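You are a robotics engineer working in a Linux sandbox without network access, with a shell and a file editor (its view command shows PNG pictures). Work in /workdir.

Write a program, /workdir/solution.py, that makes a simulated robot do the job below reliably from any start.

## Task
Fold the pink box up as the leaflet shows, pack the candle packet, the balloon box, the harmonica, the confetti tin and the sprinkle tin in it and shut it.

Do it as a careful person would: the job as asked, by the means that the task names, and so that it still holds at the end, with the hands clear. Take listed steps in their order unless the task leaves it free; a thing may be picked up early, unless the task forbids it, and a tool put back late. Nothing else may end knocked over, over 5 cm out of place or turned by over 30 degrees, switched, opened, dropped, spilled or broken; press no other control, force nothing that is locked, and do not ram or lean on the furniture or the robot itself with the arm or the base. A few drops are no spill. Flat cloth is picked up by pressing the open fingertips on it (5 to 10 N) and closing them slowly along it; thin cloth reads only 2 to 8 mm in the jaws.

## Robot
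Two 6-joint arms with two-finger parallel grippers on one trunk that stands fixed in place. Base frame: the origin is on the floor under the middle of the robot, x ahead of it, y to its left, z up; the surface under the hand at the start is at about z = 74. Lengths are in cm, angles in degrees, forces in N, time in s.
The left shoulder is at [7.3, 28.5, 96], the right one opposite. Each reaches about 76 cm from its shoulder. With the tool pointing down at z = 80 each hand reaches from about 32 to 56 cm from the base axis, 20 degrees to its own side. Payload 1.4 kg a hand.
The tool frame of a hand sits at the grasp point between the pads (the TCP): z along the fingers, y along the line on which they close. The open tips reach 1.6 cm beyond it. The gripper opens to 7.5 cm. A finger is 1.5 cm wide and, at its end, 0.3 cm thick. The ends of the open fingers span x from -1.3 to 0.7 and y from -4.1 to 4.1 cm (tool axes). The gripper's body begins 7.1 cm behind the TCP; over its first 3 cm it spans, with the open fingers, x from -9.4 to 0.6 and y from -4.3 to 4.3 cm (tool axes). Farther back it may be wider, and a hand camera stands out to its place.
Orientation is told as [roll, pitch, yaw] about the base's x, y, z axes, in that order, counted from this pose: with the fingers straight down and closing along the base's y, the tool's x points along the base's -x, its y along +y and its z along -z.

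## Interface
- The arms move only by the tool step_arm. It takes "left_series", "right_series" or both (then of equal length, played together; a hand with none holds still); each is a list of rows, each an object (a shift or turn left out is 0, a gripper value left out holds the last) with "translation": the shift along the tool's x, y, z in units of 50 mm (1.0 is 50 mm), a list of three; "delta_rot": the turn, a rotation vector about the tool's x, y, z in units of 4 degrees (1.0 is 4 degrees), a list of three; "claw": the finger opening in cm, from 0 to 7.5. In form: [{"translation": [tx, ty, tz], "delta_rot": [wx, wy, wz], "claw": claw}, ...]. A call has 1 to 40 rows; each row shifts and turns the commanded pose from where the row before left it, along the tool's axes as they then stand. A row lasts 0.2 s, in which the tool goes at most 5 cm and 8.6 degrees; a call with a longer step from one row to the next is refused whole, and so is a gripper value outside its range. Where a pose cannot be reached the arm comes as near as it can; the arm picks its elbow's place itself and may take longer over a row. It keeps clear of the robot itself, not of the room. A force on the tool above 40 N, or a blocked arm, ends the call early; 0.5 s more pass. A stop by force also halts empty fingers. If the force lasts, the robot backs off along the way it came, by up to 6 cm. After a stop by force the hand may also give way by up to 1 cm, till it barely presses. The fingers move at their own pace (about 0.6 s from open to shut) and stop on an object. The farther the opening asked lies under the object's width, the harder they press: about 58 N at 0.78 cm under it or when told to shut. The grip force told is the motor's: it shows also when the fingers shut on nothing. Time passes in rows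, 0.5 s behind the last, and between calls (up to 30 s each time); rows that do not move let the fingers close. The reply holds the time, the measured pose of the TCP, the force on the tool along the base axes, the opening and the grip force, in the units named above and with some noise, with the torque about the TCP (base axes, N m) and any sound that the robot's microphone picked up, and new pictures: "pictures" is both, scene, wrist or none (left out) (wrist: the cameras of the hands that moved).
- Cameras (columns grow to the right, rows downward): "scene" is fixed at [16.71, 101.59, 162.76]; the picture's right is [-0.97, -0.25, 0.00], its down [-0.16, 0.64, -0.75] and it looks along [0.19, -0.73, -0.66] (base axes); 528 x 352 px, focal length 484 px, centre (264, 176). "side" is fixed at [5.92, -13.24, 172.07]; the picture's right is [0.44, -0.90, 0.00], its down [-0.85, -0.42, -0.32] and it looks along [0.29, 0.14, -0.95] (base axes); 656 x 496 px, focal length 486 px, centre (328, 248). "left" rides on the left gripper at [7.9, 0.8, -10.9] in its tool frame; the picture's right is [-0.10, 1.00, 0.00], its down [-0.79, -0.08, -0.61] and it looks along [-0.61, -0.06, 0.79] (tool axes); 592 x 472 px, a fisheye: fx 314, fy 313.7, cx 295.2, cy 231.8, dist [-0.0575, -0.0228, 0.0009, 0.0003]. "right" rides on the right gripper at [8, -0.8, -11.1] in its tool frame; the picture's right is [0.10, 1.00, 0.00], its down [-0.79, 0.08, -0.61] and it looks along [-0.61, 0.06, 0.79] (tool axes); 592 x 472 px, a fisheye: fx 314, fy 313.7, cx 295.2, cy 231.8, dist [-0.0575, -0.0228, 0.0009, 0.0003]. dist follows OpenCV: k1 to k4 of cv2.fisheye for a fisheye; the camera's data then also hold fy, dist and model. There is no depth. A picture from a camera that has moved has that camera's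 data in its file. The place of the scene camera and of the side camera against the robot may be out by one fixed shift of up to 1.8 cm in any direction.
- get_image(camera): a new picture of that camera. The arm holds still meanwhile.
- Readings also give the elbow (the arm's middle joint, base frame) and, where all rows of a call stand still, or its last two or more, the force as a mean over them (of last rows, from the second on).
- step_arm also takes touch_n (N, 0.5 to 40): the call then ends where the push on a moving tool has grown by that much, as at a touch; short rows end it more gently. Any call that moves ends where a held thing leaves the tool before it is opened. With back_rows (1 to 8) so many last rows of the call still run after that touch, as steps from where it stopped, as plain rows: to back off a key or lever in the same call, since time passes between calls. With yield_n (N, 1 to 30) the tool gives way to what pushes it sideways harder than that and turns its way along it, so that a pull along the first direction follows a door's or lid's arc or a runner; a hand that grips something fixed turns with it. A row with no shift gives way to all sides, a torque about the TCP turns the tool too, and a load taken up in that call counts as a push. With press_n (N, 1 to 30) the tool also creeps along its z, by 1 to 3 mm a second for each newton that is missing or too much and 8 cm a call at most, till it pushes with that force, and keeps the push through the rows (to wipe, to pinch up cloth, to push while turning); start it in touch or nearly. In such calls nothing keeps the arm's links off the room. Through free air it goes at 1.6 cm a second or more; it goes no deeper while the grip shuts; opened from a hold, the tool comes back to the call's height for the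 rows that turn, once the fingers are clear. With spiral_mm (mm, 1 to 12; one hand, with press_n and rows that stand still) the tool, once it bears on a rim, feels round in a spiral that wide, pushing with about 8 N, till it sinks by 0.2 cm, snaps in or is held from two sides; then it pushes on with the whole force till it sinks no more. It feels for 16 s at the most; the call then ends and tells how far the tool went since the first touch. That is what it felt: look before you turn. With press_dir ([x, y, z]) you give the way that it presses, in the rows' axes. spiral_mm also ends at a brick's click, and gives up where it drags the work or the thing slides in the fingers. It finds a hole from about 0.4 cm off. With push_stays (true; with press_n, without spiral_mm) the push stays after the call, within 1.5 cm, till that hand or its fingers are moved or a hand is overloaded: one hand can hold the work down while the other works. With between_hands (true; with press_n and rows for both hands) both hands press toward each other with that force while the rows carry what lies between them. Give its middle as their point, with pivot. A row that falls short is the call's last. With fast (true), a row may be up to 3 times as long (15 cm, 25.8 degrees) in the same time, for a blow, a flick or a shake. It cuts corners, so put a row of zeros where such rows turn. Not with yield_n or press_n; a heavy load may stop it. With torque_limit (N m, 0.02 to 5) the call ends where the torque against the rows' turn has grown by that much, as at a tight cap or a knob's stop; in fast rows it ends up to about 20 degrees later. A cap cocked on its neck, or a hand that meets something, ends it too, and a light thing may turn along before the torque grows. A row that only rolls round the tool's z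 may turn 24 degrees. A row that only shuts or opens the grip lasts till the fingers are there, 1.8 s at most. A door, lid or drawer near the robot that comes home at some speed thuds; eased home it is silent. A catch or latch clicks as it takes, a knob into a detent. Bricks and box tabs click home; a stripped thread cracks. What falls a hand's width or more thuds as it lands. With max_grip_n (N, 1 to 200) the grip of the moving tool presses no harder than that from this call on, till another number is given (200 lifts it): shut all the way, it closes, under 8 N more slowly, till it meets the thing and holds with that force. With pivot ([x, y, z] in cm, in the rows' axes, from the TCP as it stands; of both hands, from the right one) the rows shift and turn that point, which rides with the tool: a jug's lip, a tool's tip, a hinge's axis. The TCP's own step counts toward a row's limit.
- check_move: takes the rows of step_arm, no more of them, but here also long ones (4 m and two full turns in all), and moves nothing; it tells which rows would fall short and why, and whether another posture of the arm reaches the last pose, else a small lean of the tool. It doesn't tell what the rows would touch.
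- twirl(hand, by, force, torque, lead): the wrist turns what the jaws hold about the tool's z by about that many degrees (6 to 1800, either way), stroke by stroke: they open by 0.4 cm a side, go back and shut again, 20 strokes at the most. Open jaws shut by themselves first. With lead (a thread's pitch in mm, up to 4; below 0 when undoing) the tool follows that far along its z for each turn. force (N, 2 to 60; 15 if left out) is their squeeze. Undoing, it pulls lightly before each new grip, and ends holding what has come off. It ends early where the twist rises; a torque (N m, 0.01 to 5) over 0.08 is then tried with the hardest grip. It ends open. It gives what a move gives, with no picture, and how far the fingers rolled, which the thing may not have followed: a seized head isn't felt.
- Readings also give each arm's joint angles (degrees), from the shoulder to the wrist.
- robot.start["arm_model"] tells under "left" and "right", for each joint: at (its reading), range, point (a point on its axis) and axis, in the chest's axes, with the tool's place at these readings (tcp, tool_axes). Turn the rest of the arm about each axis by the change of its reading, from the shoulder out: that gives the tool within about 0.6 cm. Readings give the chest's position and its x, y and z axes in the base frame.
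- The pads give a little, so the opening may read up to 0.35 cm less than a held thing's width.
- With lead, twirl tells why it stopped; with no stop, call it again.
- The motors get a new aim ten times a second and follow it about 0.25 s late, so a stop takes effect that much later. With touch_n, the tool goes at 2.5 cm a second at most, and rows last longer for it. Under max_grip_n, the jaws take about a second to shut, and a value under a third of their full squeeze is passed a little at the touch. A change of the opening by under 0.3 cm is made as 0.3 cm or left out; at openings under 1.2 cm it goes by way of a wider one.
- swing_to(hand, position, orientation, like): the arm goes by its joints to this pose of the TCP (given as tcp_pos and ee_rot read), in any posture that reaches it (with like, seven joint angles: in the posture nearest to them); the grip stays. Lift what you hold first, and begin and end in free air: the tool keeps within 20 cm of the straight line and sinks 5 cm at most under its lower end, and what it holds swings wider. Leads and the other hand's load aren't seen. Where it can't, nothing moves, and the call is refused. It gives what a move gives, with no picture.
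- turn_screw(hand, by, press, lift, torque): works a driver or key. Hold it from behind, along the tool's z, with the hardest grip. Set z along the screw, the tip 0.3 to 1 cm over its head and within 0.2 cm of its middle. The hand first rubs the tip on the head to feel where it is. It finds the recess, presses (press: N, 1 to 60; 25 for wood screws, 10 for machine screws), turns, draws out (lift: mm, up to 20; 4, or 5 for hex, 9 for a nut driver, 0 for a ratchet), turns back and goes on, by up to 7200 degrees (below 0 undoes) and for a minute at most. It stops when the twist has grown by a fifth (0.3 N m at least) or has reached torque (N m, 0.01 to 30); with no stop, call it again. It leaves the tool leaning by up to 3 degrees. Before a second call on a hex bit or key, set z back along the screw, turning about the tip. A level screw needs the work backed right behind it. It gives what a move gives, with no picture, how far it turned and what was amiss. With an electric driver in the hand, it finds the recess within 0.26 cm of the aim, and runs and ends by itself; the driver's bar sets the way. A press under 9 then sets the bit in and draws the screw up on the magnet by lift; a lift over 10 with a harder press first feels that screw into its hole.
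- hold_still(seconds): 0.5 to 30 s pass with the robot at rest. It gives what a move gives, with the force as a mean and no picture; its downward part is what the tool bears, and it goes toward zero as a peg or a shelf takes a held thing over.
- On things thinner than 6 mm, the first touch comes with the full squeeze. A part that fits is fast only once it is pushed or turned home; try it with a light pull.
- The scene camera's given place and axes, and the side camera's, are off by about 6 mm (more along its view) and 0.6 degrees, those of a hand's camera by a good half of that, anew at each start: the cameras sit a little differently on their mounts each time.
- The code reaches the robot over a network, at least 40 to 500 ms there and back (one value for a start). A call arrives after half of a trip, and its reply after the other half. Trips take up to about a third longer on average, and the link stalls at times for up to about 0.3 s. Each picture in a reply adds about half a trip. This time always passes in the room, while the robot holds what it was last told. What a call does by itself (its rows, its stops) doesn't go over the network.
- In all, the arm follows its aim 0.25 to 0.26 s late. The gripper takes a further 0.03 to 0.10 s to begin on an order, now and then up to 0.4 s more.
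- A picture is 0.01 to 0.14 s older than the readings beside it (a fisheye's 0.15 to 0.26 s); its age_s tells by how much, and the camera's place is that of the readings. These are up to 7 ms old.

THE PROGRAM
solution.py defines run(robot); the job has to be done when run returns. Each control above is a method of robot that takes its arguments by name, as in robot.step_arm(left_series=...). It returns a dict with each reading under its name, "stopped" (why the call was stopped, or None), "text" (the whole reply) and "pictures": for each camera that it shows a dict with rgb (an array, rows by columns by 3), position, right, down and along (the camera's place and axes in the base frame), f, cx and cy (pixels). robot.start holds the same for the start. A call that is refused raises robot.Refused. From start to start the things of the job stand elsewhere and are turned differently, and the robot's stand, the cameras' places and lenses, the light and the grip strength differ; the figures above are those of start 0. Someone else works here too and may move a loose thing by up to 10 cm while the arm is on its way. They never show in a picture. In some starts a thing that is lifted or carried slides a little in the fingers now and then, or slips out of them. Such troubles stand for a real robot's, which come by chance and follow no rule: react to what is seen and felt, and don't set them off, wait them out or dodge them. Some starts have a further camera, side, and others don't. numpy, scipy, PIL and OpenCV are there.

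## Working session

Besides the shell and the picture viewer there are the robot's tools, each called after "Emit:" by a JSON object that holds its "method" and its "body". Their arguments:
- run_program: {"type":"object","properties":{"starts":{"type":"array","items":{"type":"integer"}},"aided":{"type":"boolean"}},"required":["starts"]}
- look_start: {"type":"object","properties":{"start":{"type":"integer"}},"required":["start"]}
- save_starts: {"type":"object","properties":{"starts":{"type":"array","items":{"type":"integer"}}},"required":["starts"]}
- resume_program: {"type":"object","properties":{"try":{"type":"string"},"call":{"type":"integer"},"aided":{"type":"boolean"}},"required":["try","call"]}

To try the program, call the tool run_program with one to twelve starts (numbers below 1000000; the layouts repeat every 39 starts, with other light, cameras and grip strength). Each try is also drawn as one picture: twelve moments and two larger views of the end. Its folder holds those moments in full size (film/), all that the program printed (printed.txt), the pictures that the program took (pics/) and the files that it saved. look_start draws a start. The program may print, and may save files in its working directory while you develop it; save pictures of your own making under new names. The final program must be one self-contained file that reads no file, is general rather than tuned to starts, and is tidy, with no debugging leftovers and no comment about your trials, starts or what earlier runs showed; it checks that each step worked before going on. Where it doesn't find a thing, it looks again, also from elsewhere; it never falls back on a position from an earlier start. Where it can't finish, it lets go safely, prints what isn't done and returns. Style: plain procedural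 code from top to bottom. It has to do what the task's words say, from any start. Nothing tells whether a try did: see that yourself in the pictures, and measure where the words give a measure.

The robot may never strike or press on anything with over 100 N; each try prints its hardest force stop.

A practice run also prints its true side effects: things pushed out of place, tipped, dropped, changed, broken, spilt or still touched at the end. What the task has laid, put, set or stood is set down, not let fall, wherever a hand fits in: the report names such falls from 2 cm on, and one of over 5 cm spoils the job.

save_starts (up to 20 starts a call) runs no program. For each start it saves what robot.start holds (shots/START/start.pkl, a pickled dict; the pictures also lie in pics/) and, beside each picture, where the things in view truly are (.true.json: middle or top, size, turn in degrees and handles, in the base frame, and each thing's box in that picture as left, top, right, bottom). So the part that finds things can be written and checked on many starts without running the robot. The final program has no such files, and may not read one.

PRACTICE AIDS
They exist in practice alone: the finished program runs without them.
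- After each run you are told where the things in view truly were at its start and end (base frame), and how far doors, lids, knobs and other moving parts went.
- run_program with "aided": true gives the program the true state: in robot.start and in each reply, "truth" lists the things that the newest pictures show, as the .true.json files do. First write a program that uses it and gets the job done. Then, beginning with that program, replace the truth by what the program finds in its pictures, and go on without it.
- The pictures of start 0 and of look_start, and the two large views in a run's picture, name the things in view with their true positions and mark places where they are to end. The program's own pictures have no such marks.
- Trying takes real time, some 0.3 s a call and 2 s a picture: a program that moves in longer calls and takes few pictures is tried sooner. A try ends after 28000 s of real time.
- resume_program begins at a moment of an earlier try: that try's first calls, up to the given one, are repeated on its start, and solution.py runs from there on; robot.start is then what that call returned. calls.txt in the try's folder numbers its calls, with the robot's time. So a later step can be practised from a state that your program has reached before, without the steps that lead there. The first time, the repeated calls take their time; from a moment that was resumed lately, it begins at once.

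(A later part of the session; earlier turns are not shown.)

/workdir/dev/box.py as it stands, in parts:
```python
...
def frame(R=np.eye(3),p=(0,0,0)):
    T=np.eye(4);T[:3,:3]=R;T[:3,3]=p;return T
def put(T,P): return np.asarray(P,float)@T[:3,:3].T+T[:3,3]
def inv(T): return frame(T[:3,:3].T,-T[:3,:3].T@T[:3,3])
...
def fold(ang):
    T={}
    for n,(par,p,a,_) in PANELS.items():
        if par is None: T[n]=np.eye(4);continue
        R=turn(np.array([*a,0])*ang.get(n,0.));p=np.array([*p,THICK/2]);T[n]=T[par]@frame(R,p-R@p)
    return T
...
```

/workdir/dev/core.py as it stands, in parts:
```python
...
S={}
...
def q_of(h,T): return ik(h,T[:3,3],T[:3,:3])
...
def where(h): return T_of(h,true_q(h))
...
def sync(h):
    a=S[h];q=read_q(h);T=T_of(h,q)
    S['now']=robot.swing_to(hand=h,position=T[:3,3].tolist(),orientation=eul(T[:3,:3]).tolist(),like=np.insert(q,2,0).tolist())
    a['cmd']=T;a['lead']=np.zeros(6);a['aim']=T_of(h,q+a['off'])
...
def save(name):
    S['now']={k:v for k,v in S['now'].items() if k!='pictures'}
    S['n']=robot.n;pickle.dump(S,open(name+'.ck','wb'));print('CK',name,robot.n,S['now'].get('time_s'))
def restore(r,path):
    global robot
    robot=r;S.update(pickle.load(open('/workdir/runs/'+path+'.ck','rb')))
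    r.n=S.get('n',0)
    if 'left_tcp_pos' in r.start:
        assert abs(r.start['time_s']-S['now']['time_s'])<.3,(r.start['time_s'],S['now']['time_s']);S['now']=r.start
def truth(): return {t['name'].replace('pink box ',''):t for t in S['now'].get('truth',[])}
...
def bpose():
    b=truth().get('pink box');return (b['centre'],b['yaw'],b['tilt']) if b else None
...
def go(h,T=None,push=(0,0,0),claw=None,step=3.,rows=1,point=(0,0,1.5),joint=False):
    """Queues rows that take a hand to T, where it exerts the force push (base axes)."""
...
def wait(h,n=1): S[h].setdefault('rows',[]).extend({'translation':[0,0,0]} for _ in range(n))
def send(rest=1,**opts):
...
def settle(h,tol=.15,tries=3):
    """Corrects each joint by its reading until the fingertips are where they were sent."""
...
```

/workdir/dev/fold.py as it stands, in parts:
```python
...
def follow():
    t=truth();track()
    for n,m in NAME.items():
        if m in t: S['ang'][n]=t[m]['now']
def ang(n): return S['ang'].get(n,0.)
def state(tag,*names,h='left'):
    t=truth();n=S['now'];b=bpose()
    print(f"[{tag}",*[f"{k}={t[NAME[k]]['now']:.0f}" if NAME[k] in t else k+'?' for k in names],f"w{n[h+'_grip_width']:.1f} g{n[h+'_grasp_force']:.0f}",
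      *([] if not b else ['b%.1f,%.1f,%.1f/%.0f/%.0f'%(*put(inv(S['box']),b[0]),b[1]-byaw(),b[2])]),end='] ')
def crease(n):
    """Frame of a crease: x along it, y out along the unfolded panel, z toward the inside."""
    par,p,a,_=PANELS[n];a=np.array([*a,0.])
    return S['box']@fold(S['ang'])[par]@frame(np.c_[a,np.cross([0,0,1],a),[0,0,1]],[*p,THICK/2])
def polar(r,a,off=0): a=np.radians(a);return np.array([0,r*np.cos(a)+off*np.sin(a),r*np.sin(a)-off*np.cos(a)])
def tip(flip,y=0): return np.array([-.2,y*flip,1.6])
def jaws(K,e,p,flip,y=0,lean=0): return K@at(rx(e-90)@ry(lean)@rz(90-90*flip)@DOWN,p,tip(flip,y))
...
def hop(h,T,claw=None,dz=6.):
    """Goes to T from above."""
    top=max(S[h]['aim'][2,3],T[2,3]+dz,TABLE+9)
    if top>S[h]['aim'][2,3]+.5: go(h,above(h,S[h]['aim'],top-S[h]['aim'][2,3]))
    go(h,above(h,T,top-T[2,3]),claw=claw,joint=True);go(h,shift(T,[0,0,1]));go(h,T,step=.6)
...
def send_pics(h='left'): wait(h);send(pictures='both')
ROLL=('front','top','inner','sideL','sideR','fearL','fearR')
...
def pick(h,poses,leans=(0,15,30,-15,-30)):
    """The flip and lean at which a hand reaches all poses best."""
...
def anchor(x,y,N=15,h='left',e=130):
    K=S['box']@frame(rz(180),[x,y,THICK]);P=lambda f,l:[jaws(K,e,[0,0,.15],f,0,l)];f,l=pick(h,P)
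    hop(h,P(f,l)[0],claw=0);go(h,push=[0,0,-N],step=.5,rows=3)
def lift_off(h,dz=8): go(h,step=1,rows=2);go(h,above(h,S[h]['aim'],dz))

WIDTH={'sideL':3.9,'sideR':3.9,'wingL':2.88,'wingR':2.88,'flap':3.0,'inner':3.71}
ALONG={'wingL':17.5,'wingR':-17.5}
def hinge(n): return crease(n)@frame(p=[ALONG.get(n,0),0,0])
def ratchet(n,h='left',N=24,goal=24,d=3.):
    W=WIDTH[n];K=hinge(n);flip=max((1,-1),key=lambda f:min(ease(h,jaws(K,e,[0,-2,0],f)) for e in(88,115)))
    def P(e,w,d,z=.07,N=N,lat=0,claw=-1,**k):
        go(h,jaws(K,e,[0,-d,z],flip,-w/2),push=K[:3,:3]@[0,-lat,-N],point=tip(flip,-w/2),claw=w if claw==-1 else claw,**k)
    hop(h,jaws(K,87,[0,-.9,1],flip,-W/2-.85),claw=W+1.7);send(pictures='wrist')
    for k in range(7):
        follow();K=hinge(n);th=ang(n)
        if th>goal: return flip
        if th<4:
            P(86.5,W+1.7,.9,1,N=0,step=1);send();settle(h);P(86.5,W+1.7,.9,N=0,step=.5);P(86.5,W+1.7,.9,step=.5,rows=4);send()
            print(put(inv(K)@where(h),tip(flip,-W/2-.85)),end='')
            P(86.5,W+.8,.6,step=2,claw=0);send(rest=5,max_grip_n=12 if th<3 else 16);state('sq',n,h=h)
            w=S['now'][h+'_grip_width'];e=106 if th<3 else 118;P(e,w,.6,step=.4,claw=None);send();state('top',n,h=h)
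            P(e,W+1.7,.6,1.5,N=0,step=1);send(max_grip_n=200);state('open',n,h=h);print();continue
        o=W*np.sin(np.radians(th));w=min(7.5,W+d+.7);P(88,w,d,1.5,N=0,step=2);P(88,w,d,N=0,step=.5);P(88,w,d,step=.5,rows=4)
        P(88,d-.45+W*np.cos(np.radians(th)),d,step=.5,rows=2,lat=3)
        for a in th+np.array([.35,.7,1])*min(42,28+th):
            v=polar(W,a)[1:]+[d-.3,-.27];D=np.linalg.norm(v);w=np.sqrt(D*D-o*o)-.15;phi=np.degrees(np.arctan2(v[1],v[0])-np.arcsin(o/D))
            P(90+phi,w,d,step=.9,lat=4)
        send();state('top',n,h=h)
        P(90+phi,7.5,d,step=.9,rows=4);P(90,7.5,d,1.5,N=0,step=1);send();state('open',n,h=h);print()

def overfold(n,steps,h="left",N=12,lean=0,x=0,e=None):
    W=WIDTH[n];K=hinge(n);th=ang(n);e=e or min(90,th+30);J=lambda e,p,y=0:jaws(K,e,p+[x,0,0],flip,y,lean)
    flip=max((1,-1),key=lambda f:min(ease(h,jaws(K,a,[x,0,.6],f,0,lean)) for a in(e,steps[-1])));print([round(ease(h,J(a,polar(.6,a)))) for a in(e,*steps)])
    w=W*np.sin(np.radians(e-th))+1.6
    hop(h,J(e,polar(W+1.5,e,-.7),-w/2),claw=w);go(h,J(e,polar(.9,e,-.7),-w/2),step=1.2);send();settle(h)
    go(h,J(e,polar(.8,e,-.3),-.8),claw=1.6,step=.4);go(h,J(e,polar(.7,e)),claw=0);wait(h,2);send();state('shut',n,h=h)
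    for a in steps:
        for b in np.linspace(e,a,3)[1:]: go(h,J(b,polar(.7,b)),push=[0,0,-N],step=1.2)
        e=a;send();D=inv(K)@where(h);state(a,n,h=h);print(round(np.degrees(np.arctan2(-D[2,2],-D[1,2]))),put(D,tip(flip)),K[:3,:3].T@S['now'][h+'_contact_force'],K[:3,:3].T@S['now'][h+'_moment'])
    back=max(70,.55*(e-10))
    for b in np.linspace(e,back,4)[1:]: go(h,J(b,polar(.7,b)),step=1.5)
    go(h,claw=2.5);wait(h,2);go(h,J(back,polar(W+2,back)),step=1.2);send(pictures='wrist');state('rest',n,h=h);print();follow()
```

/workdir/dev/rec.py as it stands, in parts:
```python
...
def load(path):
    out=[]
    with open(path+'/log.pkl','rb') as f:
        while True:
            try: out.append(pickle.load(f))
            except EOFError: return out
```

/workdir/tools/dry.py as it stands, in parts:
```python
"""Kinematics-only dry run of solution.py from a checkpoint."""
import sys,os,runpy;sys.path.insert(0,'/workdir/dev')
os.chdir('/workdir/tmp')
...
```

View /workdir/tmp/a.png

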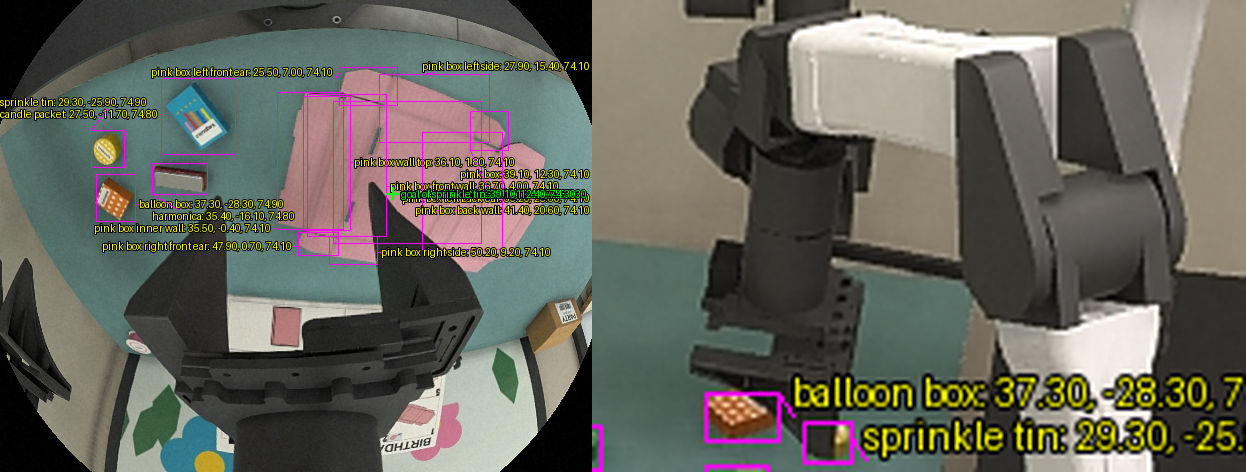

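```bash
cd /workdir
cat > solution.py <<'E'
import sys; sys.path.insert(0,'/workdir/dev')
from fold import *; from rec import Rec
import core
np.set_printoptions(precision=2,suppress=True,linewidth=160,legacy='1.25')
def run(robot):
    robot=Rec(robot);restore(robot,'042_start35/mid');follow()
    sync('right')
    anchor(-3,3,18);send();h='right';K=crease('front')@frame(p=[-2,0,0]);print(put(inv(S['box']),K[:3,3]))
    f,l=pick(h,lambda f,l:[jaws(K,86,[0,8.8,0],f,3.75,l),jaws(K,60,[0,8,1.7],f,3.75,l),jaws(K,100,[0,-2.6,4.8],f,1,l)]);print(f,l)
    def P(tag,e,y,z,F,w=7.5,**k):
        go(h,jaws(K,e,[0,y,z],f,w/2,l),push=K[:3,:3]@[0,-F[0],F[1]],point=tip(f,w/2),claw=w,step=.5,**k)
        if tag: send();state(tag,*ROLL,h=h);print(put(inv(K)@where(h),tip(f,w/2)),K[:3,:3].T@S['now'][h+'_contact_force'])
    hop(h,jaws(K,86,[0,9.2,.8],f,3.75,l),claw=7.5);send(pictures='wrist');settle(h);P('',86,9.2,-.13,(0,-8),rows=2)
    P('',86,8.3,-.13,(2,-8));P('push',86,8.3,-.13,(9,-5),rows=3)
    P('lift',88,8.2,1.3,(8,1.5),rows=4)
    P('ramp',60,8,1.5,(5,2))
    P('under',60,6.5,2.3,(2,2))
    P('a',70,5.2,4,(2,2),6)
    P('b',80,3.2,5.8,(2.5,1),4)
    P('c',85,.5,6.7,(2.5,0),3)
    save('up')
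    P('d',85,-1.6,6.1,(3,-2),3)
    P('e',85,-2.6,4.8,(1,-5),3)
    send_pics(h)
    save('over')
E
python tools/dry.py | grep -E '!!|Error|line|^-?1 '
```

```text
!! room right (-15.998837131687281, 1, 30)
1 30Traceback (most recent call last):
  File "/workdir/tools/dry.py", line 28, in <module>
    runpy.run_path('/workdir/solution.py')['run'](Fake())
    ~~~~~~~~~~~~~~~~~~~~~~~~~~~~~~~~~~~~~~~~~~~~~^^^^^^^^
  File "/workdir/solution.py", line 13, in run
    hop(h,jaws(K,86,[0,9.2,.8],f,3.75,l),claw=7.5);send(pictures='wrist');settle(h);P('',86,9.2,-.13,(0,-8),rows=2)
    ~~~^^^^^^^^^^^^^^^^^^^^^^^^^^^^^^^^^^^^^^^^^^^
  File "/workdir/dev/fold.py", line 28, in hop
    go(h,above(h,T,top-T[2,3]),claw=claw,joint=True);go(h,shift(T,[0,0,1]));go(h,T,step=.6)
    ~~^^^^^^^^^^^^^^^^^^^^^^^^^^^^^^^^^^^^^^^^^^^^^^
  File "/workdir/dev/core.py", line 173, in go
    if margin(qb)<0: raise RuntimeError(f'{h} cannot reach {np.round(T[:3,3],1)} {qb}')
                     ^^^^^^^^^^^^^^^^^^^^^^^^^^^^^^^^^^^^^^^^^^^^^^^^^^^^^^^^^^^^^^^^^^
RuntimeError: right cannot reach [42.1  3.2 96.6] [  53.18   23.23   91.2    43.12  110.81 -131.35]
```

Emit:
{"method": "resume_program", "body": {"try": "042_start35", "call": 162, "aided": true}}

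```text
start 35: the program crashed; ended at 502 s after 2 calls; force stops 0; side effects: bd box is still touched; picture: runs/045_start35/film.png
truly, at the start (base frame, cm): pink box middle [40.7, 4.7, 74.1], turned 14.0 degrees; candle packet middle [32.0, -19.2, 74.8], turned -130.0 degrees; pink box inside top [40.6, 4.9, 74.3], turned 14.0 degrees; balloon box middle [42.7, -21.8, 74.9], turned 4.0 degrees; harmonica middle [38.5, -31.6, 74.8], turned -1.0 degrees; confetti tin middle [59.4, -16.5, 74.8], turned 159.0 degrees; sprinkle tin middle [50.8, -19.1, 74.9], turned -72.0 degrees; pink box left side middle [29.4, 1.9, 74.1], turned to 0.0 degrees (shut 90.0, open 0.0); pink box left back ear middle [27.4, 10.2, 74.1], turned to 0.0 degrees (shut 90.0, open 0.0); pink box left front ear middle [31.6, -6.6, 74.1], turned to 0.0 degrees (shut 90.0, open 0.0); pink box back wall middle [38.6, 13.1, 74.1], turned to -0.0 degrees (shut 90.0, open 0.0); pink box front wall middle [42.8, -3.7, 74.1], turned to -0.0 degrees (shut 90.0, open 0.0); pink box left lid wing middle [26.2, 18.6, 74.1], turned to 0.0 degrees (shut 90.0, open 0.0); pink box wall top middle [43.3, -5.9, 74.1], turned to -0.0 degrees (shut 90.0, open 0.0); pink box inner wall middle [43.9, -8.1, 74.1], turned to 0.0 degrees (shut 90.0, open 0.0); pink box lid middle [36.6, 20.9, 74.1], turned to -0.0 degrees (shut 90.0, open 0.0)
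truly, at the end (base frame, cm): pink box middle [40.8, 15.8, 74.1], turned 2.0 degrees; candle packet middle [32.0, -19.2, 74.8], turned -130.0 degrees; pink box inside top [40.8, 16.0, 74.3], turned 2.0 degrees; balloon box middle [42.7, -21.8, 74.9], turned 4.0 degrees; harmonica middle [38.5, -31.6, 74.8], turned -1.0 degrees; confetti tin middle [59.4, -16.5, 74.8], turned 159.0 degrees; sprinkle tin middle [50.8, -19.1, 74.9], turned -72.0 degrees; pink box back wall middle [40.5, 24.4, 74.1], turned to 0.0 degrees (shut 90.0, open 0.0); pink box left back ear middle [31.5, 22.7, 76.9], turned to 66.3 degrees (shut 90.0, open 0.0); pink box left side middle [30.1, 15.4, 75.8], turned to 56.4 degrees (shut 90.0, open 0.0); pink box right back ear middle [49.7, 23.7, 76.8], turned to 57.1 degrees (shut 90.0, open 0.0); pink box left front ear middle [32.2, 7.9, 76.9], turned to 60.0 degrees (shut 90.0, open 0.0); pink box lid middle [40.2, 32.5, 74.2], turned to 0.0 degrees (shut 90.0, open 0.0); pink box front wall middle [41.2, 7.2, 74.2], turned to 0.3 degrees (shut 90.0, open 0.0); pink box right side middle [51.6, 16.2, 75.8], turned to 56.0 degrees (shut 90.0, open 0.0); pink box left lid wing middle [29.5, 32.4, 74.2], turned to 0.1 degrees (shut 90.0, open 0.0)
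truly, parts that move: pink box left side turns from 90 (shut) to 0 (open) degrees: 0 at the start, 0 to 88.7 on the way, 56.4 at the end; pink box left back ear turns from 90 (shut) to 0 (open) degrees: 0 at the start, 0 to 66.3 on the way, 66.3 at the end; pink box left front ear turns from 90 (shut) to 0 (open) degrees: 0 at the start, 0 to 60.1 on the way, 60 at the end; pink box back wall turns from 90 (shut) to 0 (open) degrees: -0 at the start, -0 to -0 on the way, 0 at the end; pink box front wall turns from 90 (shut) to 0 (open) degrees: -0 at the start, -0 to 0.3 on the way, 0.3 at the end; pink box left lid wing turns from 90 (shut) to 0 (open) degrees: 0 at the start, 0 to 0.1 on the way, 0.1 at the end; pink box wall top turns from 90 (shut) to 0 (open) degrees: -0 at the start, -0 to -0 on the way, -0 at the end; pink box inner wall turns from 90 (shut) to 0 (open) degrees: 0 at the start, 0 to 0 on the way, -0 at the end
[ 2.   -6.65  0.13]
!! room right (-15.998837131687281, 1, 30)
1 30
Traceback (most recent call last):
  File "solution.py", line 13, in run
    hop(h,jaws(K,86,[0,9.2,.8],f,3.75,l),claw=7.5);send(pictures='wrist');settle(h);P('',86,9.2,-.13,(0,-8),rows=2)
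    ~~~^^^^^^^^^^^^^^^^^^^^^^^^^^^^^^^^^^^^^^^^^^^
  File "/workdir/dev/fold.py", line 28, in hop
    go(h,above(h,T,top-T[2,3]),claw=claw,joint=True);go(h,shift(T,[0,0,1]));go(h,T,step=.6)
    ~~^^^^^^^^^^^^^^^^^^^^^^^^^^^^^^^^^^^^^^^^^^^^^^
  File "/workdir/dev/core.py", line 173, in go
    if margin(qb)<0: raise RuntimeError(f'{h} cannot reach {np.round(T[:3,3],1)} {qb}')
                     ^^^^^^^^^^^^^^^^^^^^^^^^^^^^^^^^^^^^^^^^^^^^^^^^^^^^^^^^^^^^^^^^^^
RuntimeError: right cannot reach [42.1  3.2 96.6] [  53.18   23.23   91.2    43.12  110.81 -131.35]
```

```bash
cd /workdir && python - <<'E'
import sys;sys.path.insert(0,'/workdir/dev')
from fold import *
np.set_printoptions(precision=0,suppress=True,linewidth=160)
S.update(pickle.load(open('runs/042_start35/mid.ck','rb')));print(S['box'][:3,3]);h='right'
for x in(-2,1,3):
  K=crease('front')@frame(p=[x,0,0])
  for f in(-1,):
    for l in(15,30,40):
        print(x,f,l,[q_of(h,T) for T in [jaws(K,86,[0,8.8,0],f,3.75,l),jaws(K,60,[0,8,1.7],f,3.75,l),jaws(K,90,[0,-2.6,4.8],f,1,l),jaws(K,100,[0,-2.6,4.8],f,1,l)]])
E
```

```text
[40. 15. 74.]
-2 -1 15 [array([42., 56., 73., 37., 97., 40.]), array([34., 43., 98., 10., 75., 41.]), None, None]
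-2 -1 30 [array([ 46.,  48.,  92.,  15., 108.,  42.]), array([ 38.,  37., 113., -12.,  87.,  46.]), array([ 54.,  61.,  53.,  46., 113.,  48.]), None]
-2 -1 40 [array([ 49.,  45., 102.,   1., 116.,  41.]), array([ 42.,  36., 121., -25.,  97.,  48.]), array([ 56.,  55.,  69.,  30., 122.,  48.]), array([ 58.,  65.,  50.,  47., 128.,  47.])]
1 -1 15 [array([44., 51., 82., 33., 97., 43.]), array([ 36.,  39., 106.,   5.,  76.,  43.]), array([ 52.,  72.,  31.,  68., 102.,  50.]), None]
1 -1 30 [array([ 49.,  44.,  99.,  13., 109.,  44.]), array([ 41.,  34., 120., -15.,  89.,  48.]), array([ 56.,  56.,  63.,  42., 114.,  51.]), array([ 58.,  70.,  38.,  63., 120.,  52.])]
1 -1 40 [array([ 52.,  42., 108.,  -0., 118.,  44.]), array([ 45.,  33., 127., -28., 100.,  50.]), array([ 59.,  52.,  75.,  29., 123.,  51.]), array([ 61.,  61.,  58.,  46., 128.,  50.])]
3 -1 15 [array([46., 48., 88., 31., 98., 44.]), array([ 38.,  36., 111.,   3.,  77.,  44.]), array([ 54.,  65.,  43.,  62., 102.,  51.]), None]
3 -1 30 [array([ 51.,  42., 103.,  12., 110.,  46.]), array([ 43.,  31., 124., -17.,  91.,  50.]), array([ 58.,  54.,  68.,  41., 115.,  53.]), array([ 60.,  65.,  46.,  60., 120.,  54.])]
3 -1 40 [array([ 54.,  40., 111.,  -1., 119.,  47.]), array([ 47.,  31., 131., -29., 101.,  52.]), array([ 61.,  50.,  79.,  29., 124.,  53.]), array([ 63.,  59.,  62.,  45., 129.,  53.])]
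```

```bash
cd /workdir && sed -i 's/anchor(-3,3,18)/anchor(2,3,18)/; s/frame(p=\[-2,0,0\])/frame(p=[2.5,0,0])/; s/jaws(K,100,\[0,-2.6,4.8\],f,1,l)/jaws(K,92,[0,-2.6,4.8],f,1,l)/' solution.py && python tools/dry.py | grep -E '!!|Error|line|^-?1 '
```

```text
-1 30
```

Emit:
{"method": "resume_program", "body": {"try": "042_start35", "call": 162, "aided": true}}

```text
start 35: the program ran to its end; ended at 529 s after 15 calls; force stops 0; side effects: bd box is still touched; bd box roll is still touched; bd box inner is still touched; bd box right back ear is still touched; picture: runs/046_start35/film.png
truly, at the start (base frame, cm): pink box middle [40.7, 4.7, 74.1], turned 14.0 degrees; candle packet middle [32.0, -19.2, 74.8], turned -130.0 degrees; pink box inside top [40.6, 4.9, 74.3], turned 14.0 degrees; balloon box middle [42.7, -21.8, 74.9], turned 4.0 degrees; harmonica middle [38.5, -31.6, 74.8], turned -1.0 degrees; confetti tin middle [59.4, -16.5, 74.8], turned 159.0 degrees; sprinkle tin middle [50.8, -19.1, 74.9], turned -72.0 degrees; pink box left side middle [29.4, 1.9, 74.1], turned to 0.0 degrees (shut 90.0, open 0.0); pink box left back ear middle [27.4, 10.2, 74.1], turned to 0.0 degrees (shut 90.0, open 0.0); pink box left front ear middle [31.6, -6.6, 74.1], turned to 0.0 degrees (shut 90.0, open 0.0); pink box back wall middle [38.6, 13.1, 74.1], turned to -0.0 degrees (shut 90.0, open 0.0); pink box front wall middle [42.8, -3.7, 74.1], turned to -0.0 degrees (shut 90.0, open 0.0); pink box left lid wing middle [26.2, 18.6, 74.1], turned to 0.0 degrees (shut 90.0, open 0.0); pink box wall top middle [43.3, -5.9, 74.1], turned to -0.0 degrees (shut 90.0, open 0.0); pink box inner wall middle [43.9, -8.1, 74.1], turned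 to 0.0 degrees (shut 90.0, open 0.0); pink box lid middle [36.6, 20.9, 74.1], turned to -0.0 degrees (shut 90.0, open 0.0)
truly, at the end (base frame, cm): pink box middle [40.8, 15.9, 74.1], turned 2.0 degrees; candle packet middle [32.0, -19.2, 74.8], turned -130.0 degrees; pink box inside top [40.8, 16.1, 74.3], turned 2.0 degrees; balloon box middle [42.7, -21.8, 74.9], turned 4.0 degrees; harmonica middle [38.5, -31.6, 74.8], turned -1.0 degrees; confetti tin middle [59.4, -16.5, 74.8], turned 159.0 degrees; sprinkle tin middle [50.8, -19.1, 74.9], turned -72.0 degrees; pink box inner wall middle [41.0, 11.0, 80.4], turned to 1.6 degrees (shut 90.0, open 0.0); pink box wall top middle [41.0, 10.3, 78.3], turned to 3.5 degrees (shut 90.0, open 0.0); pink box back wall middle [40.5, 24.6, 74.2], turned to 0.0 degrees (shut 90.0, open 0.0); pink box front wall middle [41.0, 9.7, 76.1], turned to 103.2 degrees (shut 90.0, open 0.0); pink box left front ear middle [31.9, 10.2, 77.1], turned to 110.6 degrees (shut 90.0, open 0.0); pink box right back ear middle [50.3, 24.3, 76.5], turned to 39.0 degrees (shut 90.0, open 0.0); pink box left side middle [29.9, 15.6, 75.7], turned to 51.0 degrees (shut 90.0, open 0.0); pink box right side middle [51.7, 16.3, 75.7], turned to 51.7 degrees (shut 90.0, open 0.0); pink box left back ear middle [31.3, 22.8, 76.9], turned to 66.3 degrees (shut 90.0, open 0.0)
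truly, parts that move: pink box left side turns from 90 (shut) to 0 (open) degrees: 0 at the start, 0 to 88.7 on the way, 51 at the end; pink box left back ear turns from 90 (shut) to 0 (open) degrees: 0 at the start, 0 to 66.3 on the way, 66.3 at the end; pink box left front ear turns from 90 (shut) to 0 (open) degrees: 0 at the start, 0 to 110.9 on the way, 110.6 at the end; pink box back wall turns from 90 (shut) to 0 (open) degrees: -0 at the start, -0 to -0 on the way, 0 at the end; pink box front wall turns from 90 (shut) to 0 (open) degrees: -0 at the start, -0 to 103.2 on the way, 103.2 at the end; pink box left lid wing turns from 90 (shut) to 0 (open) degrees: 0 at the start, 0 to 0.1 on the way, 0.1 at the end; pink box wall top turns from 90 (shut) to 0 (open) degrees: -0 at the start, -0 to 13.8 on the way, 3.5 at the end; pink box inner wall turns from 90 (shut) to 0 (open) degrees: 0 at the start, 0 to 12.3 on the way, 1.6 at the end
[-2.5  -6.65  0.13]
-1 30
[push front=0 top=0 inner=0 sideL? sideR=57 fearL=60 fearR? w7.5 g0 b0.4,0.5,0.1/1/0] [0.71 8.02 0.29] [ 1.99 11.65  4.7 ]
[lift front=5 top=3 inner=2 sideL? sideR=57 fearL=60 fearR? w7.5 g0 b0.4,0.5,0.1/1/0] [0.65 7.98 1.5 ] [ 1.21  8.27 -0.5 ]
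[ramp front=3 top=3 inner=2 sideL? sideR=57 fearL=60 fearR? w7.5 g0 b0.4,0.5,0.1/1/0] [0.71 8.14 1.12] [ 1.81  4.26 -1.  ]
[under front=4 top=3 inner=2 sideL? sideR=57 fearL=60 fearR? w7.5 g1 b0.4,0.5,0.1/1/0] [0.62 8.23 1.33] [ 1.44  5.67 -0.3 ]
[a front=14 top=9 inner=8 sideL? sideR=57 fearL=60 fearR? w6.0 g3 b0.4,0.5,0.1/1/0] [0.58 7.41 3.3 ] [2.25 6.05 0.3 ]
[b front=30 top=14 inner=12 sideL? sideR=57 fearL=60 fearR? w4.1 g3 b0.4,0.5,0.1/1/0] [0.57 5.62 5.73] [3.52 8.82 2.5 ]
[c front=78 top=8 inner=6 sideL=52 sideR=52 fearL=81 fearR? w2.9 g2 b0.4,0.5,0.1/1/0] [-0.02  0.66  7.07] [0.91 4.48 1.6 ]
CK up 174 524.3
[d front=103 top=7 inner=6 sideL=52 sideR=52 fearL=111 fearR? w2.9 g1 b0.4,0.5,0.1/1/0] [-0.   -2.11  6.72] [0.79 3.78 2.6 ]
[e front=103 top=4 inner=2 sideL=51 sideR=52 fearL=111 fearR? w2.9 g1 b0.4,0.5,0.1/1/0] [ 0.08 -1.34  4.89] [1.91 4.55 6.7 ]
CK over 177 528.8
```

```bash
cd /workdir
cat > solution.py <<'E'
import sys; sys.path.insert(0,'/workdir/dev')
from fold import *; from rec import Rec
import core
np.set_printoptions(precision=2,suppress=True,linewidth=160,legacy='1.25')
def run(robot):
    robot=Rec(robot);restore(robot,'046_start35/up')
    h='right';K=S['box']@frame(rz(180),[-2.5,-6.65,.13]);f,l=-1,35
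    def P(tag,e,y,z,F,w=7.5,s=1,**k):
        go(h,jaws(K,e,[0,y,z],f,s*w/2,l),push=K[:3,:3]@[0,-F[0],F[1]],point=tip(f,s*w/2),claw=w,step=.5,**k)
        if tag: send();state(tag,*ROLL,h=h);print(put(inv(K)@where(h),tip(f,s*w/2)),K[:3,:3].T@S['now'][h+'_contact_force'])
    P('a',75,-2,7,(3,0),3)
    P('b',75,-3.7,6.2,(6,-2),3)
    P('c',75,-4.6,5.2,(5,-4),3)
    P('d',75,-4.6,4.4,(2,-6),3)
    P('e',80,-3.6,4.3,(0,-7),3)
    send_pics(h);state('pic',*ROLL)
    save('over')
E
python tools/dry.py | grep -E '!!|Error|line|^-?1 '
```

```text
(no output)
```

Emit:
{"method": "resume_program", "body": {"try": "046_start35", "call": 174, "aided": true}}

```text
start 35: the program ran to its end; ended at 533 s after 6 calls; force stops 0; side effects: bd box is still touched; bd box inner is still touched; bd box right back ear is still touched; picture: runs/047_start35/film.png
truly, at the start (base frame, cm): pink box middle [40.7, 4.7, 74.1], turned 14.0 degrees; candle packet middle [32.0, -19.2, 74.8], turned -130.0 degrees; pink box inside top [40.6, 4.9, 74.3], turned 14.0 degrees; balloon box middle [42.7, -21.8, 74.9], turned 4.0 degrees; harmonica middle [38.5, -31.6, 74.8], turned -1.0 degrees; confetti tin middle [59.4, -16.5, 74.8], turned 159.0 degrees; sprinkle tin middle [50.8, -19.1, 74.9], turned -72.0 degrees; pink box left side middle [29.4, 1.9, 74.1], turned to 0.0 degrees (shut 90.0, open 0.0); pink box left back ear middle [27.4, 10.2, 74.1], turned to 0.0 degrees (shut 90.0, open 0.0); pink box left front ear middle [31.6, -6.6, 74.1], turned to 0.0 degrees (shut 90.0, open 0.0); pink box back wall middle [38.6, 13.1, 74.1], turned to -0.0 degrees (shut 90.0, open 0.0); pink box front wall middle [42.8, -3.7, 74.1], turned to -0.0 degrees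 (shut 90.0, open 0.0); pink box left lid wing middle [26.2, 18.6, 74.1], turned to 0.0 degrees (shut 90.0, open 0.0); pink box wall top middle [43.3, -5.9, 74.1], turned to -0.0 degrees (shut 90.0, open 0.0); pink box inner wall middle [43.9, -8.1, 74.1], turned to 0.0 degrees (shut 90.0, open 0.0); pink box lid middle [36.6, 20.9, 74.1], turned to -0.0 degrees (shut 90.0, open 0.0)
truly, at the end (base frame, cm): pink box middle [40.8, 15.9, 74.1], turned 2.0 degrees; candle packet middle [32.0, -19.2, 74.8], turned -130.0 degrees; pink box inside top [40.8, 16.1, 74.3], turned 2.0 degrees; balloon box middle [42.7, -21.8, 74.9], turned 4.0 degrees; harmonica middle [38.5, -31.6, 74.8], turned -1.0 degrees; confetti tin middle [59.4, -16.5, 74.8], turned 159.0 degrees; sprinkle tin middle [50.8, -19.1, 74.9], turned -72.0 degrees; pink box inner wall middle [40.9, 14.0, 78.3], turned to 11.1 degrees (shut 90.0, open 0.0); pink box back wall middle [40.5, 24.6, 74.2], turned to 0.0 degrees (shut 90.0, open 0.0); pink box wall top middle [41.0, 11.9, 77.5], turned to 23.7 degrees (shut 90.0, open 0.0); pink box front wall middle [41.0, 10.4, 75.7], turned to 126.0 degrees (shut 90.0, open 0.0); pink box left front ear middle [30.5, 11.4, 76.3], turned to 150.6 degrees (shut 90.0, open 0.0); pink box right back ear middle [50.8, 24.2, 76.5], turned to 42.3 degrees (shut 90.0, open 0.0); pink box left side middle [29.6, 15.6, 75.4], turned to 37.7 degrees (shut 90.0, open 0.0); pink box right side middle [52.0, 16.3, 75.4], turned to 38.0 degrees (shut 90.0, open 0.0); pink box left back ear middle [30.7, 22.8, 76.9], turned to 66.3 degrees (shut 90.0, open 0.0)
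truly, parts that move: pink box left side turns from 90 (shut) to 0 (open) degrees: 0 at the start, 0 to 88.7 on the way, 37.7 at the end; pink box left back ear turns from 90 (shut) to 0 (open) degrees: 0 at the start, 0 to 66.3 on the way, 66.3 at the end; pink box left front ear turns from 90 (shut) to 0 (open) degrees: 0 at the start, 0 to 155.6 on the way, 150.6 at the end; pink box back wall turns from 90 (shut) to 0 (open) degrees: -0 at the start, -0 to -0 on the way, 0 at the end; pink box front wall turns from 90 (shut) to 0 (open) degrees: -0 at the start, -0 to 126 on the way, 126 at the end; pink box left lid wing turns from 90 (shut) to 0 (open) degrees: 0 at the start, 0 to 0.1 on the way, 0.1 at the end; pink box wall top turns from 90 (shut) to 0 (open) degrees: -0 at the start, -0 to 23.8 on the way, 23.7 at the end; pink box inner wall turns from 90 (shut) to 0 (open) degrees: 0 at the start, 0 to 12.3 on the way, 11.1 at the end
[a front=102 top=7 inner=6 sideL=52 sideR=52 fearL=110 fearR? w2.9 g2 b0.4,0.5,0.1/1/0] [-0.06 -2.03  6.97] [-0.86  1.62 -0.4 ]
[b front=119 top=11 inner=9 sideL=48 sideR=48 fearL=149 fearR? w2.9 g2 b0.4,0.5,0.1/1/0] [ 0.05 -4.41  6.33] [0.35 5.89 1.2 ]
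[c front=123 top=16 inner=12 sideL=44 sideR=45 fearL=156 fearR? w2.9 g1 b0.4,0.5,0.1/1/0] [ 0.14 -5.1   5.65] [0.1 4.2 3.8]
[d front=125 top=21 inner=12 sideL=41 sideR=41 fearL=154 fearR? w2.9 g0 b0.4,0.5,0.1/1/0] [ 0.27 -5.28  5.03] [ 0.88 -0.62  5.1 ]
[e front=126 top=24 inner=12 sideL=38 sideR=39 fearL=152 fearR? w2.9 g0 b0.4,0.5,0.1/1/0] [ 0.12 -5.04  4.76] [0.71 0.48 6.8 ]
[pic front=126 top=24 inner=11 sideL=38 sideR=38 fearL=151 fearR? w0.0 g40 b0.4,0.5,0.1/1/0] CK over 180 532.6
```

```bash
cd /workdir
python - <<'E'
s=open('/workdir/dev/fold.py').read()
s=s.replace("""        if m in t: S['ang'][n]=t[m]['now']
""","""        if m in t: S['ang'][n]=t[m]['now']
    v=polar(.67,ang('top'))+polar(3.71,ang('top')+ang('inner'));S['ang']['hood']=np.degrees(np.arctan2(v[2],v[1]))
""")
s=s.replace("'inner':3.71}","'inner':3.71,'hood':4.38}").replace("def hinge(n): return crease(n)@","def hinge(n): return crease('top' if n=='hood' else n)@")
s=s.replace("""    t=truth();n=S['now'];b=bpose()
""","""    t=truth();n=S['now'];b=bpose();names=[k for m in names for k in (('front','top','inner') if m=='hood' else (m,))]
""")
s=s.replace("w=S['now'][h+'_grip_width'];e=106 if th<3 else 118;P(e,w,.6,step=.4,claw=None);send();state('top',n,h=h)","w=S['now'][h+'_grip_width'];e=106 if th<3 and n!='hood' else 116;P(e,w,.6,step=.4,claw=None);send();state('top',n,h=h)")
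open('/workdir/dev/fold.py','w').write(s)
E
cat > solution.py <<'E'
import sys; sys.path.insert(0,'/workdir/dev')
from fold import *; from rec import Rec
import core
np.set_printoptions(precision=2,suppress=True,linewidth=160,legacy='1.25')
def run(robot):
    robot=Rec(robot);restore(robot,'042_start35/mid');follow()
    ratchet('hood',goal=36,d=2.6);lift_off('left',3);send(pictures='wrist');follow();save('hood')
E
python tools/dry.py | grep -E '!!|Error|line|^-?1 '
```

```text
(no output)
```

Emit:
{"method": "resume_program", "body": {"try": "042_start35", "call": 162, "aided": true}}

```text
start 35: the program ran to its end; ended at 551 s after 20 calls; force stops 0; side effects: none; picture: runs/048_start35/film.png
truly, at the start (base frame, cm): pink box middle [40.7, 4.7, 74.1], turned 14.0 degrees; candle packet middle [32.0, -19.2, 74.8], turned -130.0 degrees; pink box inside top [40.6, 4.9, 74.3], turned 14.0 degrees; balloon box middle [42.7, -21.8, 74.9], turned 4.0 degrees; harmonica middle [38.5, -31.6, 74.8], turned -1.0 degrees; confetti tin middle [59.4, -16.5, 74.8], turned 159.0 degrees; sprinkle tin middle [50.8, -19.1, 74.9], turned -72.0 degrees; pink box left side middle [29.4, 1.9, 74.1], turned to 0.0 degrees (shut 90.0, open 0.0); pink box left back ear middle [27.4, 10.2, 74.1], turned to 0.0 degrees (shut 90.0, open 0.0); pink box left front ear middle [31.6, -6.6, 74.1], turned to 0.0 degrees (shut 90.0, open 0.0); pink box back wall middle [38.6, 13.1, 74.1], turned to -0.0 degrees (shut 90.0, open 0.0); pink box front wall middle [42.8, -3.7, 74.1], turned to -0.0 degrees (shut 90.0, open 0.0); pink box left lid wing middle [26.2, 18.6, 74.1], turned to 0.0 degrees (shut 90.0, open 0.0); pink box wall top middle [43.3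, -5.9, 74.1], turned to -0.0 degrees (shut 90.0, open 0.0); pink box inner wall middle [43.9, -8.1, 74.1], turned to 0.0 degrees (shut 90.0, open 0.0); pink box lid middle [36.6, 20.9, 74.1], turned to -0.0 degrees (shut 90.0, open 0.0)
truly, at the end (base frame, cm): pink box middle [40.6, 16.3, 74.2], turned 2.0 degrees; candle packet middle [32.0, -19.2, 74.8], turned -130.0 degrees; pink box inside top [40.6, 16.5, 74.3], turned 2.0 degrees; balloon box middle [42.7, -21.8, 74.9], turned 4.0 degrees; harmonica middle [38.5, -31.6, 74.8], turned -1.0 degrees; confetti tin middle [59.4, -16.5, 74.8], turned 159.0 degrees; sprinkle tin middle [50.8, -19.1, 74.9], turned -72.0 degrees; pink box inner wall middle [40.9, 3.3, 75.0], turned to 0.2 degrees (shut 90.0, open 0.0); pink box wall top middle [40.9, 5.4, 74.3], turned to 19.5 degrees (shut 90.0, open 0.0); pink box front wall middle [40.8, 7.7, 74.1], turned to 0.0 degrees (shut 90.0, open 0.0); pink box left front ear middle [31.8, 8.5, 76.9], turned to 59.7 degrees (shut 90.0, open 0.0); pink box right front ear middle [50.0, 8.7, 76.8], turned to 50.3 degrees (shut 90.0, open 0.0); pink box left side middle [29.9, 16.0, 75.8], turned to 56.2 degrees (shut 90.0, open 0.0); pink box right side middle [51.3, 16.6, 75.8], turned to 56.0 degrees (shut 90.0, open 0.0); pink box left back ear middle [31.4, 23.3, 76.9], turned to 66.1 degrees (shut 90.0, open 0.0); pink box back wall middle [40.4, 25.0, 74.2], turned to -0.0 degrees (shut 90.0, open 0.0)
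truly, parts that move: pink box left side turns from 90 (shut) to 0 (open) degrees: 0 at the start, 0 to 88.7 on the way, 56.2 at the end; pink box left back ear turns from 90 (shut) to 0 (open) degrees: 0 at the start, 0 to 66.3 on the way, 66.1 at the end; pink box left front ear turns from 90 (shut) to 0 (open) degrees: 0 at the start, 0 to 60.1 on the way, 59.7 at the end; pink box back wall turns from 90 (shut) to 0 (open) degrees: -0 at the start, -0.1 to -0 on the way, -0 at the end; pink box front wall turns from 90 (shut) to 0 (open) degrees: -0 at the start, -0.1 to 0.3 on the way, 0 at the end; pink box left lid wing turns from 90 (shut) to 0 (open) degrees: 0 at the start, 0 to 0.1 on the way, 0.1 at the end; pink box wall top turns from 90 (shut) to 0 (open) degrees: -0 at the start, -0 to 46.8 on the way, 19.5 at the end; pink box inner wall turns from 90 (shut) to 0 (open) degrees: 0 at the start, -1.1 to 14.3 on the way, 0.2 at the end
[ 0.06 -0.71 -0.17][sq front=-0 top=0 inner=-0 w5.1 g12 b0.5,0.2,0.2/1/0] [top front=-0 top=21 inner=14 w4.8 g8 b0.5,0.2,0.2/1/0] [open front=-0 top=5 inner=-1 w6.1 g0 b0.4,0.4,0.2/1/0] 
[top front=-0 top=6 inner=-1 w6.0 g0 b0.4,0.3,0.2/1/0] [open front=0 top=6 inner=-1 w7.5 g0 b0.4,0.5,0.2/1/0] 
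[top front=0 top=26 inner=12 w6.2 g0 b0.4,0.4,0.2/1/0] [open front=0 top=7 inner=-1 w7.5 g0 b0.4,0.5,0.2/1/0] 
[top front=0 top=30 inner=13 w6.2 g0 b0.4,0.3,0.2/1/0] [open front=0 top=9 inner=-0 w7.5 g0 b0.3,0.5,0.2/1/0] 
[top front=-0 top=34 inner=13 w5.9 g4 b0.4,0.3,0.2/1/0] [open front=0 top=12 inner=-0 w7.5 g0 b0.4,0.4,0.2/1/0] 
[top front=-0 top=42 inner=13 w5.7 g0 b0.4,0.2,0.2/1/0] [open front=0 top=16 inner=0 w7.5 g0 b0.3,0.4,0.2/1/0] 
[top front=-0 top=47 inner=12 w5.5 g0 b0.4,0.4,0.2/1/0] [open front=0 top=20 inner=0 w7.5 g0 b0.4,0.6,0.2/1/0] 
CK hood 182 551.3
```

```bash
cd /workdir
python - <<'E'
s=open('/workdir/dev/fold.py').read()
s=s[:s.index('def overfold')]
s+='''
def overfold(n,steps,h='left',N=8,x=0,e=None,r=.8,deep=None):
    W=WIDTH[n];K=hinge(n);th=ang(n);e=e or min(90,th+28);root=np.array([x,0,0])+(polar(.67,35) if n=='hood' else 0);W-=.67*(n=='hood')
    flip,lean=pick(h,lambda f,l:[jaws(K,a,root+polar(r,a),f,0,l) for a in(e,90,max(steps))]);print(flip,lean)
    J=lambda e,p,y=0:jaws(K,e,p+root,flip,y,lean)
    w=W*np.sin(np.radians(e-th))+1.6
    hop(h,J(e,polar(W+1.5,e,-.7),-w/2),claw=w);go(h,J(e,polar(r+.3,e,-.7),-w/2),step=1.2);send();settle(h)
    go(h,J(e,polar(r+.2,e,-.3),-.8),claw=1.6,step=.4);go(h,J(e,polar(r,e)),claw=0);wait(h,2);send();state('shut',n,h=h)
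    for a in steps:
        for b in np.linspace(e,a,3)[1:]: go(h,J(b,polar(r,b)),push=[0,0,-N],step=1.2)
        e=a;send();D=inv(K)@where(h);state(a,n,h=h);print(round(np.degrees(np.arctan2(-D[2,2],-D[1,2]))),put(D,tip(flip)),K[:3,:3].T@S['now'][h+'_contact_force'])
    back=deep or max(70,.55*(e-10))
    for b in np.linspace(e,back,4)[1:]: go(h,J(b,polar(r,b)),step=1.5)
    go(h,claw=2.);wait(h,2)
    if deep:
        go(h,jaws(K,deep,[x,0,.15],flip,0,lean),push=[0,0,-8],step=.4);go(h,push=[0,0,-8],claw=0);wait(h,2);send();state('deep',n,h=h)
        go(h,J(80,polar(.5,80)),claw=3,step=.5)
    go(h,J(back,polar(W+2,back)),step=1.2);send(pictures='wrist');state('rest',n,h=h);print();follow()
'''
open('/workdir/dev/fold.py','w').write(s)
E
cat > solution.py <<'E'
import sys; sys.path.insert(0,'/workdir/dev')
from fold import *; from rec import Rec
import core
np.set_printoptions(precision=2,suppress=True,linewidth=160,legacy='1.25')
def run(robot):
    robot=Rec(robot);restore(robot,'048_start35/hood')
    overfold('hood',(80,105,125),r=1.2,deep=97);save('creased')
E
python tools/dry.py | grep -E '!!|Error|line|^-?1 '
```

```text
-1 30Traceback (most recent call last):
  File "/workdir/tools/dry.py", line 28, in <module>
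    runpy.run_path('/workdir/solution.py')['run'](Fake())
    ~~~~~~~~~~~~~~~~~~~~~~~~~~~~~~~~~~~~~~~~~~~~~^^^^^^^^
  File "/workdir/solution.py", line 7, in run
    overfold('hood',(80,105,125),r=1.2,deep=97);save('creased')
    ~~~~~~~~^^^^^^^^^^^^^^^^^^^^^^^^^^^^^^^^^^^
  File "/workdir/dev/fold.py", line 142, in overfold
    hop(h,J(e,polar(W+1.5,e,-.7),-w/2),claw=w);go(h,J(e,polar(r+.3,e,-.7),-w/2),step=1.2);send();settle(h)
    ~~~^^^^^^^^^^^^^^^^^^^^^^^^^^^^^^^^^^^^^^^
  File "/workdir/dev/fold.py", line 29, in hop
    go(h,above(h,T,top-T[2,3]),claw=claw,joint=True);go(h,shift(T,[0,0,1]));go(h,T,step=.6)
                                                     ~~^^^^^^^^^^^^^^^^^^^^
  File "/workdir/dev/core.py", line 173, in go
    if margin(qb)<0: raise RuntimeError(f'{h} cannot reach {np.round(T[:3,3],1)} {qb}')
                     ^^^^^^^^^^^^^^^^^^^^^^^^^^^^^^^^^^^^^^^^^^^^^^^^^^^^^^^^^^^^^^^^^^
RuntimeError: left cannot reach [39.6 -0.4 79.7] [ 54.76  80.88  25.62  91.36 137.73  52.29]
```

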